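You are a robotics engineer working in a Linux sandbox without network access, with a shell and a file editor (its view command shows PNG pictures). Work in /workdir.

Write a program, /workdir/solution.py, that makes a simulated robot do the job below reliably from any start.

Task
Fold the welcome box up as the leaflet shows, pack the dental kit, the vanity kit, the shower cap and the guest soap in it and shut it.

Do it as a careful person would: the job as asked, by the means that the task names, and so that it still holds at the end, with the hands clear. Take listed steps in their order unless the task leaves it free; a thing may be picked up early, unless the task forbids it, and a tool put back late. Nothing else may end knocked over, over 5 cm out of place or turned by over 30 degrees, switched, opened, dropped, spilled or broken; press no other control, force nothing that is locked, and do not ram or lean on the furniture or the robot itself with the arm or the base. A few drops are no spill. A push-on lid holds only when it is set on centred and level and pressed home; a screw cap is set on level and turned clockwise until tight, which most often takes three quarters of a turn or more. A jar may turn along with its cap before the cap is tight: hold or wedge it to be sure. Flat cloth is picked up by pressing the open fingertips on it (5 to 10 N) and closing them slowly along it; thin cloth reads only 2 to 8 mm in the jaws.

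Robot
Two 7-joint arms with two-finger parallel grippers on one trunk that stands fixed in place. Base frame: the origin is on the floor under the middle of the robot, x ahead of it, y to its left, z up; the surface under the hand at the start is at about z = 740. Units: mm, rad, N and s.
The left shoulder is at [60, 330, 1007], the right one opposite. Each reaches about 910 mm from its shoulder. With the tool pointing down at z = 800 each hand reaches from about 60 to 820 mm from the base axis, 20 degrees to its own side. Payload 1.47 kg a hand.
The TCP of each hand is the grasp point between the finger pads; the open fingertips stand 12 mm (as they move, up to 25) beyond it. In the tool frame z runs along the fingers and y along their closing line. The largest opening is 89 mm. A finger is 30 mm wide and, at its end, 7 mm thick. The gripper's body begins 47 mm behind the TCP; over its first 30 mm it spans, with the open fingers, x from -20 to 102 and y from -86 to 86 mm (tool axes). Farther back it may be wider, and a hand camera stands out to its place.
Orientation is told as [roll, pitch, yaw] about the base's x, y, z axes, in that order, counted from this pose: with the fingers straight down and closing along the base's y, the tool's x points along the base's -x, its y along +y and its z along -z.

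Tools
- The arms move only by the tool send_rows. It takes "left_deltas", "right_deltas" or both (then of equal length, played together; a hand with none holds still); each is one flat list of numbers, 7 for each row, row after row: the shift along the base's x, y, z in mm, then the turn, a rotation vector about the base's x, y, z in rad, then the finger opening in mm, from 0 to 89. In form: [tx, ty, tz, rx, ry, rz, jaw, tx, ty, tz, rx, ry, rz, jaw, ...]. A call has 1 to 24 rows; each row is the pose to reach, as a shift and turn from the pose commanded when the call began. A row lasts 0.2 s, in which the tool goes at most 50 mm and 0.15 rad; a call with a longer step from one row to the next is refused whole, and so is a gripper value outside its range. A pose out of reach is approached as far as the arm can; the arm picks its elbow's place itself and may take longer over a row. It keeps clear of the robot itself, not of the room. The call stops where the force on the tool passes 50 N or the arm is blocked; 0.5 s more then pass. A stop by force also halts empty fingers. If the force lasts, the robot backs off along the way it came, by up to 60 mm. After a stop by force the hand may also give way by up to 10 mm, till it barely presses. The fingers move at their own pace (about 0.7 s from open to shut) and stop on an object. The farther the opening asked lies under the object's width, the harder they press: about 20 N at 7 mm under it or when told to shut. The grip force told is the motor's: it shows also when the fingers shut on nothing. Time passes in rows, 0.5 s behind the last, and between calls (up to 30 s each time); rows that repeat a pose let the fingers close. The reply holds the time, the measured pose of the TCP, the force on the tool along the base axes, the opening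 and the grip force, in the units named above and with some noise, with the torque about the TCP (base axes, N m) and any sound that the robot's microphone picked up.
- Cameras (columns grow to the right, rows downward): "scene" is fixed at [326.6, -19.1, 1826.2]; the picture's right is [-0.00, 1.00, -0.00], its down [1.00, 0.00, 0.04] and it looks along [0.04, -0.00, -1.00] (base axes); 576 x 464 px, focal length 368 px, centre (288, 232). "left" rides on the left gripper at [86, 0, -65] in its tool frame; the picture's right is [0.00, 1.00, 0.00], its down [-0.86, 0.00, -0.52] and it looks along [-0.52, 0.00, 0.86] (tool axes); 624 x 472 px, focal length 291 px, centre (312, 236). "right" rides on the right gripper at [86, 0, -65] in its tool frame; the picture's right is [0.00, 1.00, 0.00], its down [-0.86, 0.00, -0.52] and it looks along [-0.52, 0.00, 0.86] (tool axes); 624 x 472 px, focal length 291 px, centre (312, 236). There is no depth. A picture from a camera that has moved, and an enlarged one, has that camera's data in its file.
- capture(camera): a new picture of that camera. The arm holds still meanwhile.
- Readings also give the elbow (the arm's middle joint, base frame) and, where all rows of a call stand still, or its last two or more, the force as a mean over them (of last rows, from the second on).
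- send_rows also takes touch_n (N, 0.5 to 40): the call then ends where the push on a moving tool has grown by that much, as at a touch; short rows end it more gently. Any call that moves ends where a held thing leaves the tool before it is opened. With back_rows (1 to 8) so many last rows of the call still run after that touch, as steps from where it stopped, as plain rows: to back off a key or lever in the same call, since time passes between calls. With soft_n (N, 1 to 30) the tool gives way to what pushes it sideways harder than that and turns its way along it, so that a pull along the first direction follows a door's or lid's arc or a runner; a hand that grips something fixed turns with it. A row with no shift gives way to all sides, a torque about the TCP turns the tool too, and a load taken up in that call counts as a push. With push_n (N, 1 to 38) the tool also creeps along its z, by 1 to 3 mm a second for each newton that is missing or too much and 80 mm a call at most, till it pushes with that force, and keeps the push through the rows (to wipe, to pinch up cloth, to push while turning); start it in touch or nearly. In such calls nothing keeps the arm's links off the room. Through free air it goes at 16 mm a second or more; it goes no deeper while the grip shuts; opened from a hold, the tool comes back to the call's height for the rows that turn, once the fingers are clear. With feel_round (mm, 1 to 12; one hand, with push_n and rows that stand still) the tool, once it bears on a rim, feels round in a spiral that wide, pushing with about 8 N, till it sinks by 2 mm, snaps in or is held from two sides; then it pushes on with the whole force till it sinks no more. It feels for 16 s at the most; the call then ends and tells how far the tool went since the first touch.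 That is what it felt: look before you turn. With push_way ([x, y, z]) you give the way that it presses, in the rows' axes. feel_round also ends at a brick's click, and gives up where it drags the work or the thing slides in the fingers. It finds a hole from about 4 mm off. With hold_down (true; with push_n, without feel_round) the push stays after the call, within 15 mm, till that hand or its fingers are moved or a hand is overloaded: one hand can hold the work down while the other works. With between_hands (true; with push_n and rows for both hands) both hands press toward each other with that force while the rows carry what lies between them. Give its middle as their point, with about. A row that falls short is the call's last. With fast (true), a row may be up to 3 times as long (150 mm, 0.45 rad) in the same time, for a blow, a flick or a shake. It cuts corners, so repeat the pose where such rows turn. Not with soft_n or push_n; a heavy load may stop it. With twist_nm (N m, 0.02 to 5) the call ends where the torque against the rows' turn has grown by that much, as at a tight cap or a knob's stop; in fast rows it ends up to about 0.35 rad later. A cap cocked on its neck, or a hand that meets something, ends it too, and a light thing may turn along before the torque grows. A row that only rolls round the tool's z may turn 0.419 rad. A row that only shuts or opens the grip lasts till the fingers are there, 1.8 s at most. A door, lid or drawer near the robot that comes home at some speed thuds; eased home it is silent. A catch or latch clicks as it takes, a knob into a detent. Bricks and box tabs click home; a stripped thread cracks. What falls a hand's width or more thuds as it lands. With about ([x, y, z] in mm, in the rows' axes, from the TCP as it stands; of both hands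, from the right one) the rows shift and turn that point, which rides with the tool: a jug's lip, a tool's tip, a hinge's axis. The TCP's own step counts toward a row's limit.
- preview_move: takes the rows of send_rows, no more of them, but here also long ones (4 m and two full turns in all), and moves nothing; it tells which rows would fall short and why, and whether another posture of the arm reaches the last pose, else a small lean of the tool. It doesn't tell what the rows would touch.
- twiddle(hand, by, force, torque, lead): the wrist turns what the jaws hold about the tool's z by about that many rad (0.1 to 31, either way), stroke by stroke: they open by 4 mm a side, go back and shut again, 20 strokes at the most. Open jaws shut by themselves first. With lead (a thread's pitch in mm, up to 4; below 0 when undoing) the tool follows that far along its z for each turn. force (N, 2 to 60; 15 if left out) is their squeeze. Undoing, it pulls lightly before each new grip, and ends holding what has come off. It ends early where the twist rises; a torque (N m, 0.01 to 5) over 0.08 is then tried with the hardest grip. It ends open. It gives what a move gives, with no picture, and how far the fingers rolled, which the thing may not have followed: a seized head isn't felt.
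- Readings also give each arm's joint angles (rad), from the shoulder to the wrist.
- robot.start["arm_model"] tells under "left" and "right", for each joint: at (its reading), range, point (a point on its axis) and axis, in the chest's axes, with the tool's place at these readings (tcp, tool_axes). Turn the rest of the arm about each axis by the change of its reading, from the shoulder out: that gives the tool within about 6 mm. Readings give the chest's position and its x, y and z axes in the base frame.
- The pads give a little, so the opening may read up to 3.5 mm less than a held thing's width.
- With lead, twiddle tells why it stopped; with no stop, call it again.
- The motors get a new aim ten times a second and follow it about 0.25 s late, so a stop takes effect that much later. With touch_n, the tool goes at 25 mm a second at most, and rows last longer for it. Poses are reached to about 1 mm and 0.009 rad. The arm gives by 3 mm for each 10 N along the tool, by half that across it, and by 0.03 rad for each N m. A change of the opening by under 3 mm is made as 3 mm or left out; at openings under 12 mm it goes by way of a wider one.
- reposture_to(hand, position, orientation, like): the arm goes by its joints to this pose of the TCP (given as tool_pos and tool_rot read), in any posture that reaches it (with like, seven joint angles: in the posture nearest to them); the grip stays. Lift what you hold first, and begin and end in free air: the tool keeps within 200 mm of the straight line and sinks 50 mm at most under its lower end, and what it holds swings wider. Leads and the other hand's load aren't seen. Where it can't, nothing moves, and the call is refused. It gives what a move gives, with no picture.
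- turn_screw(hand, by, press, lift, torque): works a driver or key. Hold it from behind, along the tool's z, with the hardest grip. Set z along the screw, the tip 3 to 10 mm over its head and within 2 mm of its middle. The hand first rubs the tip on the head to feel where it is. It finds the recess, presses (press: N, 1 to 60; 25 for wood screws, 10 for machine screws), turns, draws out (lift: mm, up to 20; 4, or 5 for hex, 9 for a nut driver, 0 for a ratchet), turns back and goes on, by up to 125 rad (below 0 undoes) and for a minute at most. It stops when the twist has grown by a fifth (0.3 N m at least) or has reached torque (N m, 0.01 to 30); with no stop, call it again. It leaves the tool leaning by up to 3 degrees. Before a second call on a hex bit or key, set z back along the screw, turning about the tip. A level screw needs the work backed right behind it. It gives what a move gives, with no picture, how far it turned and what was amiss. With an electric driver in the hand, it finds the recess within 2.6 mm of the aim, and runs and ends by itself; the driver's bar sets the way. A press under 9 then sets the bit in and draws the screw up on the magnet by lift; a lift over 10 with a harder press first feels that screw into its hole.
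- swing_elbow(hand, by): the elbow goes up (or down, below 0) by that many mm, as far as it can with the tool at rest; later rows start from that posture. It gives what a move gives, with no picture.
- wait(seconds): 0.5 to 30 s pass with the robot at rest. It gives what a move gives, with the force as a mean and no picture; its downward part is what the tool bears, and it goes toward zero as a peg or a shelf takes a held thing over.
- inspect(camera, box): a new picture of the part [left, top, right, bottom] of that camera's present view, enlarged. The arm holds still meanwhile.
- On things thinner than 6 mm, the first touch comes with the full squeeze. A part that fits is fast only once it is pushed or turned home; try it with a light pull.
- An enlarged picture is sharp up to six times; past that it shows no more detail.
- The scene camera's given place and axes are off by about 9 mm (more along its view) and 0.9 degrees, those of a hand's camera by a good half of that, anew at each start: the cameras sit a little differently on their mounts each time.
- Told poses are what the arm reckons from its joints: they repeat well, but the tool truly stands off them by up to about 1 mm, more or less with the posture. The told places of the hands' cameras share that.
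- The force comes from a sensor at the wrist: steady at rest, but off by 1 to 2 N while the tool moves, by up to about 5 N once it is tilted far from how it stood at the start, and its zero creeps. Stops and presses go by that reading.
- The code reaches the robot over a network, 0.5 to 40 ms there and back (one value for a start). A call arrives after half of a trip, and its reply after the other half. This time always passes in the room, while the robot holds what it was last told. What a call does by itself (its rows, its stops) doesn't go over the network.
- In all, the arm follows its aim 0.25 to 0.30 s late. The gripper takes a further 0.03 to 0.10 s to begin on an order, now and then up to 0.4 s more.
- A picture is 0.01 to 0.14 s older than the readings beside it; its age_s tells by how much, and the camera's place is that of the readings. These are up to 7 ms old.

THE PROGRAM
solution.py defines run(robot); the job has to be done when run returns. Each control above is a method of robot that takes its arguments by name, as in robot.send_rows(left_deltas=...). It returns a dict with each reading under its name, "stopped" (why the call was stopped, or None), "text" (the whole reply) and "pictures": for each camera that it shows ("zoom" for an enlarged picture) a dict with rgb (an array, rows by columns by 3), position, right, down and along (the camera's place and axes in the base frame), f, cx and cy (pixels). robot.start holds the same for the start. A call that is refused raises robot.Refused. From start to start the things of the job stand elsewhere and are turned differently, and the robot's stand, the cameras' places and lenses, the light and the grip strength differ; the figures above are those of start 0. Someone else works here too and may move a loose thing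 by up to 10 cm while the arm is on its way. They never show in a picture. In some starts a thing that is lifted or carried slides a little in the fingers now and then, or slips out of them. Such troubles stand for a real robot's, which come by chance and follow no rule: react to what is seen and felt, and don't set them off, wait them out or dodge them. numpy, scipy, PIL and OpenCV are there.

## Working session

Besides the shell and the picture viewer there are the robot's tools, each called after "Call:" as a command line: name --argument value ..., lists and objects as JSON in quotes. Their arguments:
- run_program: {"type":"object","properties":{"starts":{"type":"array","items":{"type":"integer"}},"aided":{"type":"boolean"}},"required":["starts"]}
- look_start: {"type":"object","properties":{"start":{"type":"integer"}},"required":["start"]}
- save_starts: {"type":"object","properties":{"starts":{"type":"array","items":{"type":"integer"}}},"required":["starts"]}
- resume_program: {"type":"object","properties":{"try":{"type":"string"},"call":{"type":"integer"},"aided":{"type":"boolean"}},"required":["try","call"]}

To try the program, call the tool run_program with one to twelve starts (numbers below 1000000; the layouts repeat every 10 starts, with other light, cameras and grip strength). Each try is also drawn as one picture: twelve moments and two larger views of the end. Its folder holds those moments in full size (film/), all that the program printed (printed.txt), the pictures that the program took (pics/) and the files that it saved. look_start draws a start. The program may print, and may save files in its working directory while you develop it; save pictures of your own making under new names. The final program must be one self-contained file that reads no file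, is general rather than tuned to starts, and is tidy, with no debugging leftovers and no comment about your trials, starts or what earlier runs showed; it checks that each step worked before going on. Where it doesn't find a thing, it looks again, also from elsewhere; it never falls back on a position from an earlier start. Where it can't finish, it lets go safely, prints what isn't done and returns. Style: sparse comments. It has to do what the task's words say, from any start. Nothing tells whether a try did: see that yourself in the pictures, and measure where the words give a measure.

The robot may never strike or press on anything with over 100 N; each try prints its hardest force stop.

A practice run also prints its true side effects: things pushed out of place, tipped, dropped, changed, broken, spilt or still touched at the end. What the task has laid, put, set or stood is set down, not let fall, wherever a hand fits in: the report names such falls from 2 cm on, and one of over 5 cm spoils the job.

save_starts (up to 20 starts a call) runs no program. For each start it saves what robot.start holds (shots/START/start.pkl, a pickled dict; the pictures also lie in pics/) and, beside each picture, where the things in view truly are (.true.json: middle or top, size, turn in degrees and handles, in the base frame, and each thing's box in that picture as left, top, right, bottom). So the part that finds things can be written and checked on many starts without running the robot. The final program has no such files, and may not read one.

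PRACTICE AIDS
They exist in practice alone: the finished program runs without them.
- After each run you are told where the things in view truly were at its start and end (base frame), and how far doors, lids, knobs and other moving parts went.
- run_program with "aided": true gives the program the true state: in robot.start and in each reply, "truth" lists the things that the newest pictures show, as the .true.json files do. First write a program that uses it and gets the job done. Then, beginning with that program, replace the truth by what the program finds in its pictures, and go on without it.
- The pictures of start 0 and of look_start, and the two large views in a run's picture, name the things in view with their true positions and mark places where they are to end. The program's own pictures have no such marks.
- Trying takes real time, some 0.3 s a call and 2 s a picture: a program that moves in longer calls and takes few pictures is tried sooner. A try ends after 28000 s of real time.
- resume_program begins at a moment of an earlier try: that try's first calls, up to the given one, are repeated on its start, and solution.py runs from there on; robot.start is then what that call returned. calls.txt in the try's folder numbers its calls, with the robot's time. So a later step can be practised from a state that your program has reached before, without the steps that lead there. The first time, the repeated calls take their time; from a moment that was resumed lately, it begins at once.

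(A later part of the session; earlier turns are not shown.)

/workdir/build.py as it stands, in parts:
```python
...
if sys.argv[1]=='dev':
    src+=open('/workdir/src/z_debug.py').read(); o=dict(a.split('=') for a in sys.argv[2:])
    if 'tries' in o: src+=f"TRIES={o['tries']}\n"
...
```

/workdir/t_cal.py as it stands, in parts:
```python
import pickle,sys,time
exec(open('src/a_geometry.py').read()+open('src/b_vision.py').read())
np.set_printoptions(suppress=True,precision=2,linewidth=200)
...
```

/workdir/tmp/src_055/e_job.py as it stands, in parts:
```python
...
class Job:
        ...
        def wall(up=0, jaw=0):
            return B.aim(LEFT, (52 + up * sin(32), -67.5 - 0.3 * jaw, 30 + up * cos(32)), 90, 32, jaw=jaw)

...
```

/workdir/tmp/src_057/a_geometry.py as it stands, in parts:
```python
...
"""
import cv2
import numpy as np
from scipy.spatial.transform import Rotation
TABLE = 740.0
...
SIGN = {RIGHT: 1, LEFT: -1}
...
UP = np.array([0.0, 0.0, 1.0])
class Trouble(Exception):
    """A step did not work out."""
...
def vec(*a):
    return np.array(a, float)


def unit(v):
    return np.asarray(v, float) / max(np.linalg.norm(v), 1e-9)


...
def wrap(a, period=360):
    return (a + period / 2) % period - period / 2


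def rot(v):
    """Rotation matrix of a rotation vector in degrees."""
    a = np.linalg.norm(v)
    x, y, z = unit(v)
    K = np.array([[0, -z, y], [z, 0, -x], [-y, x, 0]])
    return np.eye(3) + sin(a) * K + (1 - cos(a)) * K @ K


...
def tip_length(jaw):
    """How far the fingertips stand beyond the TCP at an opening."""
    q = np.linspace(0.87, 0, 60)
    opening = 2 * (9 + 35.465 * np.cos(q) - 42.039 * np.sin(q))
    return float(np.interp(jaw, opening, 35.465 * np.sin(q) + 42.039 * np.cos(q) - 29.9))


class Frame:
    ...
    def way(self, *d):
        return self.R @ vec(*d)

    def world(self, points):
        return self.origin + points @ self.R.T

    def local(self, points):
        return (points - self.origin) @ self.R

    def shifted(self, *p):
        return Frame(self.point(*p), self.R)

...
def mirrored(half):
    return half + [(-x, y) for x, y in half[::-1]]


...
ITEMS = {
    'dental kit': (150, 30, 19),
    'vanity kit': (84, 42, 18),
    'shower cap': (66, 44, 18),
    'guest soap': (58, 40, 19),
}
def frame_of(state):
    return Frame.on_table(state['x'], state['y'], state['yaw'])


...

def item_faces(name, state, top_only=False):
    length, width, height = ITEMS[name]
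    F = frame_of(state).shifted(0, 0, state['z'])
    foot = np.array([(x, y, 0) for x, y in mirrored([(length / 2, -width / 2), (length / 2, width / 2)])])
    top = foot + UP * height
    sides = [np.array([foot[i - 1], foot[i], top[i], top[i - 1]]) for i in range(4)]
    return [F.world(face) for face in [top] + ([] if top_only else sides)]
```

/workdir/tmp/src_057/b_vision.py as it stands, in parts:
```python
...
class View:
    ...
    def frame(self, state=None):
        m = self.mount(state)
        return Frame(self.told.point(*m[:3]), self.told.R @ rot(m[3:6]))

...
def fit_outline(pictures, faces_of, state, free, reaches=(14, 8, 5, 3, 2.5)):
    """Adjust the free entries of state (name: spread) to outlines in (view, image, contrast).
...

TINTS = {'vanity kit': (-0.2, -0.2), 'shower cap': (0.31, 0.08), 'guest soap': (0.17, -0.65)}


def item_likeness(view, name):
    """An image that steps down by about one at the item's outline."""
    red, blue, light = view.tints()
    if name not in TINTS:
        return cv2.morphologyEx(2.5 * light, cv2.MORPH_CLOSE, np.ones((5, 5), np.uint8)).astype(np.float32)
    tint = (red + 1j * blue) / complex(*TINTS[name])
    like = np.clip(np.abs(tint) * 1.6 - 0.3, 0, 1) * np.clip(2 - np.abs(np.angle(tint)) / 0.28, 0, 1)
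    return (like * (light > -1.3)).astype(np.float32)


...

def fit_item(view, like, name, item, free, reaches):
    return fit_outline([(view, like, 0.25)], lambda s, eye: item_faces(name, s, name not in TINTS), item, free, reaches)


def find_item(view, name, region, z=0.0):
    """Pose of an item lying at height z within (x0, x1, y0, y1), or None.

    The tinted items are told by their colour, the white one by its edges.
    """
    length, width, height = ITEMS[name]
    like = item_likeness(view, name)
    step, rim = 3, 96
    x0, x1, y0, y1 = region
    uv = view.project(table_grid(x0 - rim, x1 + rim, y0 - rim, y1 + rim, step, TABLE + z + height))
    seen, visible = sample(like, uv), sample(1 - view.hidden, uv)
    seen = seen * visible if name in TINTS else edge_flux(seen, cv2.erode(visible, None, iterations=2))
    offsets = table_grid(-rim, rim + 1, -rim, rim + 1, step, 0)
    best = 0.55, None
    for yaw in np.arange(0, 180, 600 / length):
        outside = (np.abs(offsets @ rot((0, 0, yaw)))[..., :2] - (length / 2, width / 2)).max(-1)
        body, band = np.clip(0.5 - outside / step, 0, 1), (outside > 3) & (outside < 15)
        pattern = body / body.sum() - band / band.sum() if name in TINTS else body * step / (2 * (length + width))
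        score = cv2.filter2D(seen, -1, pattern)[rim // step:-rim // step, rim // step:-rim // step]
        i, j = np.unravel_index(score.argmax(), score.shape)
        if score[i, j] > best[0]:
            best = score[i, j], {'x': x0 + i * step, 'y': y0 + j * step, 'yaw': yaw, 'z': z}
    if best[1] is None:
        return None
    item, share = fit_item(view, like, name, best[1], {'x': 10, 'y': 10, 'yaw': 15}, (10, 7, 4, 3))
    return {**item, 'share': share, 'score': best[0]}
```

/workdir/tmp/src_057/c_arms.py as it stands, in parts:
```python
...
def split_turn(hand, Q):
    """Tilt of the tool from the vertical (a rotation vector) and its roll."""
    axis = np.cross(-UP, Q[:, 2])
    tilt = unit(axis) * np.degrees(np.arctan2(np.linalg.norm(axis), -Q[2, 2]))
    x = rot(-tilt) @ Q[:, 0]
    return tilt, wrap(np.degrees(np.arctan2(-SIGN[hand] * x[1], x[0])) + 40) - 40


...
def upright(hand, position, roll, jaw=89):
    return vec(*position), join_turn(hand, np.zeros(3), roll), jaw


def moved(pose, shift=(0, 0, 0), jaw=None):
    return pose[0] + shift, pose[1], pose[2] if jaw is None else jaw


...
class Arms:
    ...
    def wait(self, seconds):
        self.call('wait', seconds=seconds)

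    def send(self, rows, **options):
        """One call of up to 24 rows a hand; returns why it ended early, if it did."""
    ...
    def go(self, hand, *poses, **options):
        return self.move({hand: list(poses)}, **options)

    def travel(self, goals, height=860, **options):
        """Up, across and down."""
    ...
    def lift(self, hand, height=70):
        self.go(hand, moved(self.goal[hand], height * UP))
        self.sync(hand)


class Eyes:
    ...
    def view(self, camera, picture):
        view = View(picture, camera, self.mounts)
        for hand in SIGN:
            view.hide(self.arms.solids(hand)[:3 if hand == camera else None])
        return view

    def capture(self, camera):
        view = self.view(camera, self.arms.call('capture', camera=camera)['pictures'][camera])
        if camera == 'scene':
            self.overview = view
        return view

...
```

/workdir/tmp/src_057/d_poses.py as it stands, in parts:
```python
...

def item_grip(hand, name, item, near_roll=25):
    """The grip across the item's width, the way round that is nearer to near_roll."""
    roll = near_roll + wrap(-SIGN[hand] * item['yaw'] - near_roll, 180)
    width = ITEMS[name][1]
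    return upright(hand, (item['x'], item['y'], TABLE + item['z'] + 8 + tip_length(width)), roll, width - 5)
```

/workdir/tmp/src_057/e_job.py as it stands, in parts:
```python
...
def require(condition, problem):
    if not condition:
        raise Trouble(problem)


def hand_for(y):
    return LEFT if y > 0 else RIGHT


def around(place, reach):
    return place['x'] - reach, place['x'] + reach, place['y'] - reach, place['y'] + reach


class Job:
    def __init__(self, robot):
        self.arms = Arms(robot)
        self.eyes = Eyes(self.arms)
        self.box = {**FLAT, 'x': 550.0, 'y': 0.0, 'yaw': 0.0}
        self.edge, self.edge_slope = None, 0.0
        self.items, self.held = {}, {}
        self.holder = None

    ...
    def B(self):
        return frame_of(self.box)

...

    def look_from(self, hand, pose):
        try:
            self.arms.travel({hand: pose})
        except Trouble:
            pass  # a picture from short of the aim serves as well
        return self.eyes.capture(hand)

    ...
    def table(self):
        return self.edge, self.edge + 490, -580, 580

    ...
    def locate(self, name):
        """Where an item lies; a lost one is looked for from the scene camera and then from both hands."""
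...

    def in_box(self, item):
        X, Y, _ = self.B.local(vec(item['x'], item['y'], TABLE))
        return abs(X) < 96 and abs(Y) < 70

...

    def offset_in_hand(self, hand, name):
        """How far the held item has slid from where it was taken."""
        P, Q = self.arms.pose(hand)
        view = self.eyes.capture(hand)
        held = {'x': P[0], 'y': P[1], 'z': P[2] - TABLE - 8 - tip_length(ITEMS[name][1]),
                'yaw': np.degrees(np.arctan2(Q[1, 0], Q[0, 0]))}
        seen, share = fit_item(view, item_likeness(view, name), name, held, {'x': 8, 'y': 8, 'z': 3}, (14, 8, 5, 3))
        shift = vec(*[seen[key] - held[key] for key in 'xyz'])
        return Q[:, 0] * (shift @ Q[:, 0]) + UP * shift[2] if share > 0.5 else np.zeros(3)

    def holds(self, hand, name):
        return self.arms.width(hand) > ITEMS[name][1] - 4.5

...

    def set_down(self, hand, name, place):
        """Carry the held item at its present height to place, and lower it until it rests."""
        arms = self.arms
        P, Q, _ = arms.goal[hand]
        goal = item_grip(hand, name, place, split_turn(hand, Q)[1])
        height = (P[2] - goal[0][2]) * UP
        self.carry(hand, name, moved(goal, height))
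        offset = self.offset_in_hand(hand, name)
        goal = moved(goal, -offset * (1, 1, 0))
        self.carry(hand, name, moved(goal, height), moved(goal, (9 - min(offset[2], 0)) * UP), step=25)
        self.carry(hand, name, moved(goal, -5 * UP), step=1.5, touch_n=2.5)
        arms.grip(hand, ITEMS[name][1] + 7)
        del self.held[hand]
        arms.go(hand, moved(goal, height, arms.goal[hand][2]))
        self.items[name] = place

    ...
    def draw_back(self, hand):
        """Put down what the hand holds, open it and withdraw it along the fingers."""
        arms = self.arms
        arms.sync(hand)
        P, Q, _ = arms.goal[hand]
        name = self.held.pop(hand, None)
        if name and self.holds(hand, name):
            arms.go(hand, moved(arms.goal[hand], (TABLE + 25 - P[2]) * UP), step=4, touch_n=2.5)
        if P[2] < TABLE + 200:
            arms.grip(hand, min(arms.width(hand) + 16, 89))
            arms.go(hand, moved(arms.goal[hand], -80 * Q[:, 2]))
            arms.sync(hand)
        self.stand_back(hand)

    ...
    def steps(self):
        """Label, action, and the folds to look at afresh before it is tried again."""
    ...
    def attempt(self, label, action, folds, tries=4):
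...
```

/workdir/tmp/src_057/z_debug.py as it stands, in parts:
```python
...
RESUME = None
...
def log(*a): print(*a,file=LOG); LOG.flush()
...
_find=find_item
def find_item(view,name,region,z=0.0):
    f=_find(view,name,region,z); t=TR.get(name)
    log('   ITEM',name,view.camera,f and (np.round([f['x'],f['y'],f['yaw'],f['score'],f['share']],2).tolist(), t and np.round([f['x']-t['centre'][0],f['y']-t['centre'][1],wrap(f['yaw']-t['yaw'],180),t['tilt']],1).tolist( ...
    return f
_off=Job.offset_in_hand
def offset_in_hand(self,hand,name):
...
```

```bash
cd /workdir && python3 - <<'E'
p='src/a_geometry.py'; s=open(p).read()
old=s[s.index("def item_faces(name, state, top_only=False):"):]
new='''def item_frame(name, item):
    """The item's middle, with X along its length; z is the height of its underside were it lying flat."""
    F = frame_of(item).shifted(0, 0, item['z'] + ITEMS[name][2] / 2)
    return Frame(F.origin, F.R @ rot((0, item.get('pitch', 0), 0)) @ rot((item.get('roll', 0), 0, 0)))


def item_faces(name, item, top_only=False):
    length, width, height = ITEMS[name]
    foot = np.array([(x, y, -height / 2) for x, y in mirrored([(length / 2, -width / 2), (length / 2, width / 2)])])
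    top = foot + UP * height
    sides = [np.array([foot[i - 1], foot[i], top[i], top[i - 1]]) for i in range(4)]
    faces = [item_frame(name, item).world(face) for face in [top] + sides]
    return faces[:1] if top_only else faces


def item_tilt(name, item):
    return np.degrees(np.arccos(min(abs(item_frame(name, item).R[2, 2]), 1)))
'''
s=s.replace(old,new); open(p,'w').write(s)

p='src/b_vision.py'; s=open(p).read()
old=s[s.index("def fit_item(view, like, name, item, free, reaches):"):s.index("def find_item(")]
new='''def fit_item(views, name, item, free, reaches):
    """A tinted item shows its whole outline, the white one only that of its lit top while it lies flat."""
    top_only = name not in TINTS and abs(item.get('roll', 0)) < 45
    return fit_outline([(view, item_likeness(view, name), 0.25) for view in views],
                       lambda state, eye: item_faces(name, state, top_only), item, free, reaches)


'''
s=s.replace(old,new)
s=s.replace("def find_item(view, name, region, z=0.0):","def find_item(view, name, region, z=0.0, least=0.55):")
s=s.replace("    best = 0.55, None\n","    best = least, None\n")
s=s.replace("item, share = fit_item(view, like, name, best[1],","item, share = fit_item([view], name, best[1],")
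s+='''

def find_tumbled(views, name, region):
    """Pose of an item that may lean or stand on edge, from several views."""
    found = [(view.frame().origin, find_item(view, name, region, 12, 0.25 if name in TINTS else 0.4)) for view in views]
    found = [(eye, item) for eye, item in found if item]
    if len(found) < 2:
        return None
    rays = [unit(item_frame(name, item).origin - eye) for eye, item in found]
    across = [np.eye(3) - np.outer(ray, ray) for ray in rays]
    x, y, z = np.linalg.solve(sum(across), sum(A @ eye for A, (eye, _) in zip(across, found)))
    middle = {'x': x, 'y': y, 'z': np.clip(z - TABLE - 9, 0, 60)}
    yaw = max((item for _, item in found), key=lambda item: item['score'])['yaw']
    free = {'x': 10, 'y': 10, 'z': 10, 'yaw': 15, 'pitch': 15, 'roll': 10}
    fits = [fit_item(views, name, {**middle, 'yaw': yaw + turn, 'pitch': pitch, 'roll': roll}, free, (14, 10, 7, 4, 3))
            for turn in (0, 90) for pitch, roll in POSTURES]
    item, share = max(fits, key=lambda fit: fit[1] - item_tilt(name, fit[0]) / 2000)
    return {**item, 'share': share} if share > 0.4 else None
'''
s=s.replace("""TINTS = {'vanity kit': (-0.2, -0.2), 'shower cap': (0.31, 0.08), 'guest soap': (0.17, -0.65)}
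""","""TINTS = {'vanity kit': (-0.2, -0.2), 'shower cap': (0.31, 0.08), 'guest soap': (0.17, -0.65)}
POSTURES = ((0, 0), (25, 0), (-25, 0), (55, 0), (-55, 0), (90, 0), (0, 35), (0, -35), (0, 90))
""")
s=s.replace("def item_likeness(view, name):","@functools.lru_cache(maxsize=4)\ndef item_likeness(view, name):")
open(p,'w').write(s)
p='src/a_geometry.py'; s=open(p).read()
s=s.replace('import cv2\n','import functools\n\nimport cv2\n'); open(p,'w').write(s)

p='src/d_poses.py'; s=open(p).read()
old=s[s.index("def item_grip("):]
new='''def item_grip(hand, name, item, near_roll=25):
    """The grip across the item's width, or its thickness if it is on edge, the way round nearer to near_roll."""
    F = item_frame(name, item)
    across = 2 if abs(F.R[2, 1]) > 0.7 else 1
    yaw = np.degrees(np.arctan2(F.R[1, across], F.R[0, across])) - 90
    roll, width = near_roll + wrap(-SIGN[hand] * yaw - near_roll, 180), ITEMS[name][across]
    return upright(hand, F.origin + UP * (8 - ITEMS[name][2] / 2 + tip_length(width)), roll, width - 5)


def off_the_wall(B, name, item):
    """The shift along an item that keeps the fingers clear of the box's side wall."""
    F = item_frame(name, item)
    X, Y, Z = B.local(F.origin)
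    gap = abs(X) - 96
    if abs(gap) > 19 or abs(Y) > 100 or Z > 58:
        return np.zeros(3)
    shift = B.way(np.sign(X) * (np.copysign(19, gap) - gap), 0, 0)
    along = F.R[:, 0] * np.sign(F.R[:, 0] @ shift)
    return shift + UP * along[2] * min(shift @ shift / max(along @ shift, 1e-6), ITEMS[name][0] / 2 - 12)
'''
s=s.replace(old,new); open(p,'w').write(s)

p='src/e_job.py'; s=open(p).read()
old=s[s.index("    def in_box(self, item):"):s.index("    def offset_in_hand(self, hand, name):")]
new='''    def in_box(self, item, margin=0):
        X, Y, _ = self.B.local(vec(item['x'], item['y'], TABLE))
        return abs(X) < 96 + margin and abs(Y) < 70 + margin

    def examine(self, hand, name):
        """Look at an item from above, and from two more places unless it plainly lies flat on the table."""
        arms, item = self.arms, self.items[name]
        near = self.in_box(item, 60)
        above = item_grip(hand, name, {**item, 'z': 100 if near else 60}, 90 if near else 25)
        arms.travel({hand: moved(above, jaw=89)})
        views = [self.eyes.capture(hand)]
        seen = find_item(views[0], name, around(item, 120))
        if near or not seen or seen['share'] < 0.9:
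            for side in (-50, 50):
                views.append(self.look_from(hand, moved(above, above[1] @ vec(0, side, -15), 89), height=0))
            seen = find_tumbled(views, name, around(item, 120))
        self.items[name] = seen
        return seen and np.hypot(seen['x'] - item['x'], seen['y'] - item['y']) < 25

    def take(self, hand, name, attempt):
        """Close the hand on an item; later attempts open it less and shift it along the item."""
        arms, item = self.arms, self.items[name]
        grip = item_grip(hand, name, item, split_turn(hand, arms.goal[hand][1])[1])
        inside, width = self.in_box(item), grip[2] + 5
        shift = off_the_wall(self.B, name, item) + (0, 0, 0, 15, -15)[attempt % 5] * grip[1][:, 0]
        grip = moved(grip, shift + 3 * inside * UP)
        opening = width + (9 if inside else 24 if attempt < 2 else 12)
        arms.go(hand, moved(grip, 55 * UP, opening), least=2)
        blocked = arms.go(hand, moved(grip, jaw=opening), step=5, touch_n=4)
        if not blocked and abs(arms.grip(hand, grip[2]) - width + 1) < 3.5:
            self.held[hand] = name
            return True
        arms.grip(hand, opening)
        arms.lift(hand, 60)
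        return False

    def lay_flat(self, hand, name):
        """Take an item that is held askew back to its place on the table, and let it settle there."""
        P, Q, jaw = self.arms.goal[hand]
        item, home = self.items[name], self.homes[name]
        normal = item_frame(name, item).R[:, 2]
        turn = unit(np.cross(normal * np.copysign(1, normal[2]), UP)) * min(item_tilt(name, item), 40)
        over = vec(home['x'], home['y'], P[2] + 70)
        self.carry(hand, (P + 70 * UP, Q, jaw), (over, Q, jaw), (over, rot(turn) @ Q, jaw))
        self.draw_back(hand)

    def pick(self, name):
        """Take an item across its width, lying level in the hand; returns that hand."""
        failures = 0
        for _ in range(10):
            hand = hand_for(self.locate(name)['y'])
            if not self.examine(hand, name):
                continue
            item = self.items[name]
            if not self.in_box(item, 60):
                self.homes[name] = item
            if not self.take(hand, name, failures):
                failures += 1
            elif item_tilt(name, item) > 10:
                self.lay_flat(hand, name)
            else:
                return hand
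        raise Trouble(f'the {name} could not be picked up')

'''
s=s.replace(old,new)
s=s.replace("""    def look_from(self, hand, pose):
        try:
            self.arms.travel({hand: pose})""","""    def look_from(self, hand, pose, height=860):
        try:
            self.arms.travel({hand: pose}, height)""")
s=s.replace("seen, share = fit_item(view, item_likeness(view, name), name, held,","seen, share = fit_item([view], name, held,")
old=s[s.index("    def holds(self, hand, name):"):s.index("    def set_down(self, hand, name, place):")]
new='''    def holds(self, hand):
        return self.arms.width(hand) > self.arms.goal[hand][2] + 0.5

    def carry(self, hand, *poses, **options):
        self.arms.go(hand, *poses, **{'step': 35, **options}, carrying=True)
        require(self.holds(hand), f'the {self.held[hand]} slipped out')

'''
s=s.replace(old,new)
s=s.replace("self.carry(hand, name, ","self.carry(hand, ")
old=s[s.index("        name = self.held.pop(hand, None)"):s.index("        if P[2] < TABLE + 200:\n            arms.grip(hand, min(")]
new='''        if hand in self.held:
            self.items[self.held.pop(hand)] = {'x': P[0], 'y': P[1], 'z': 0, 'yaw': Frame(P, Q).yaw}
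            if self.holds(hand):
                arms.go(hand, moved(arms.goal[hand], (TABLE + 25 - P[2]) * UP), step=4, touch_n=2.5)
'''
s=s.replace(old,new)
s=s.replace("self.items, self.held = {}, {}","self.items, self.homes, self.held = {}, {}, {}")
open(p,'w').write(s)

p='src/z_debug.py'; s=open(p).read()
s=s.replace("""def find_item(view,name,region,z=0.0):
    f=_find(view,name,region,z); t=TR.get(name)
""","""def find_item(view,name,region,z=0.0,least=0.55):
    f=_find(view,name,region,z,least); t=TR.get(name)
    if z==12: return f
""")
s=s.replace("_off=Job.offset_in_hand","""_tum=find_tumbled; TUM=[]
def find_tumbled(views,name,region):
    import time; t0=time.process_time(); f=_tum(views,name,region); t=TR.get(name)
    TUM.append(dict(n=NC[0],name=name,region=region,truth=t,hidden=[v.hidden for v in views],mounts=dict(views[0].mounts),cam=views[0].camera,pics=[dict(rgb=v.rgb.astype(np.uint8),position=v.told.origin,right=v.told.R[:,0],down=v.told.R[:,1],along=v.told.R[:,2],f=v.f,cx=v.centre[0],cy=v.centre[1]) for v in views])); pickle.dump(TUM,open('tum.pkl','wb'))
    log('   TUMB',name,f and (np.round([f['yaw'],f['pitch'],f['roll'],f['share']],2).tolist(),'tilt',round(item_tilt(name,f)),'err',t and (item_frame(name,f).origin-t['centre']).round().tolist()),'true',t and (t['yaw'],t['tilt']),f'{time.process_time()-t0:.1f}s')
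    return f
_off=Job.offset_in_hand""")
open(p,'w').write(s)
E
cat > tmp/x_drop.py <<'E'

def run(robot):
    job=Job(robot); NC[0]=RESUME['call']; job.box,job.items,job.edge,job.edge_slope,job.holder=RESUME['job']; job.eyes.mounts.update(RESUME['mounts'])
    job.arms.goal={h:(np.array(p),np.array(q),j) for h,(p,q,j) in RESUME['goal'].items()}; job.eyes.capture('scene')
    _sd=Job.set_down; plan={k:list(v) for k,v in DROPS.items()}
    def set_down(self,hand,name,place):
        if plan[name]:
            X=plan[name].pop(0); arms=self.arms; P,Q,jaw=arms.goal[hand]; X0=self.B.local(P)[0]; s=np.sign(X0)
            at=lambda x,j:(P+self.B.way(s*x-X0,0,0),Q,j)
            arms.go(hand,at(X+8,jaw),step=35); arms.send({hand:[at(X-2*i+6,jaw+13) for i in range(5)]}); arms.wait(1)
            TR.clear(); self.eyes.capture(hand); self.eyes.capture('scene'); t=TR.get(name)
            o=('DROP',name,X,t and (self.B.local(vec(*t['centre'])).round().tolist(),'yaw',round(wrap(t['yaw']-self.box['yaw'],180)),'tilt',t['tilt'])); log(*o); print(*o)
            arms.goal[hand]=(*arms.goal[hand][:2],arms.width(hand)+1)
            raise Trouble('TEST drop')
        _sd(self,hand,name,place)
    Job.set_down=set_down
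    for label,step,folds in job.steps()[7:11]:
        log('=====',label)
        if not job.attempt(label,step,folds,len(DROPS[label[9:]])+3): print('Not done:',label); break
    TR.clear(); job.eyes.capture('scene'); print({n:(job.B.local(vec(*TR[n]['centre'])).round().tolist(),TR[n]['tilt']) for n in ITEMS if n in TR})
E
(echo "DROPS={'dental kit':[150,110,80,45],'vanity kit':[115,90,70],'shower cap':[110,85,30,5],'guest soap':[108,88,45]}"; cat tmp/x_drop.py) > tmp/x1.py; ./build.py dev resume=057_start39:7 extra=tmp/x1.py
```

```text
resume try 057_start39 call 204
```

```bash
cd /workdir && ls && wc -l src/*.py solution.py && cat tmp/x1.py | head -80
```

```text
__pycache__
build.py
exp
kin.py
lg.sh
mk.sh
mont.py
pics
reach.py
runs
shots
solution.py
src
start0
t_cal.py
t_col.py
t_dent.py
t_edge.py
t_item.py
t_res.py
tmp
tv.py
vis.py
   201 src/a_geometry.py
   284 src/b_vision.py
   191 src/c_arms.py
   157 src/d_poses.py
   716 src/e_job.py
    77 src/z_debug.py
  1648 solution.py
  3274 total
DROPS={'dental kit':[150,110,80,45],'vanity kit':[115,90,70],'shower cap':[110,85,30,5],'guest soap':[108,88,45]}

def run(robot):
    job=Job(robot); NC[0]=RESUME['call']; job.box,job.items,job.edge,job.edge_slope,job.holder=RESUME['job']; job.eyes.mounts.update(RESUME['mounts'])
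    job.arms.goal={h:(np.array(p),np.array(q),j) for h,(p,q,j) in RESUME['goal'].items()}; job.eyes.capture('scene')
    _sd=Job.set_down; plan={k:list(v) for k,v in DROPS.items()}
    def set_down(self,hand,name,place):
        if plan[name]:
            X=plan[name].pop(0); arms=self.arms; P,Q,jaw=arms.goal[hand]; X0=self.B.local(P)[0]; s=np.sign(X0)
            at=lambda x,j:(P+self.B.way(s*x-X0,0,0),Q,j)
            arms.go(hand,at(X+8,jaw),step=35); arms.send({hand:[at(X-2*i+6,jaw+13) for i in range(5)]}); arms.wait(1)
            TR.clear(); self.eyes.capture(hand); self.eyes.capture('scene'); t=TR.get(name)
            o=('DROP',name,X,t and (self.B.local(vec(*t['centre'])).round().tolist(),'yaw',round(wrap(t['yaw']-self.box['yaw'],180)),'tilt',t['tilt'])); log(*o); print(*o)
            arms.goal[hand]=(*arms.goal[hand][:2],arms.width(hand)+1)
            raise Trouble('TEST drop')
        _sd(self,hand,name,place)
    Job.set_down=set_down
    for label,step,folds in job.steps()[7:11]:
        log('=====',label)
        if not job.attempt(label,step,folds,len(DROPS[label[9:]])+3): print('Not done:',label); break
    TR.clear(); job.eyes.capture('scene'); print({n:(job.B.local(vec(*TR[n]['centre'])).round().tolist(),TR[n]['tilt']) for n in ITEMS if n in TR})
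```

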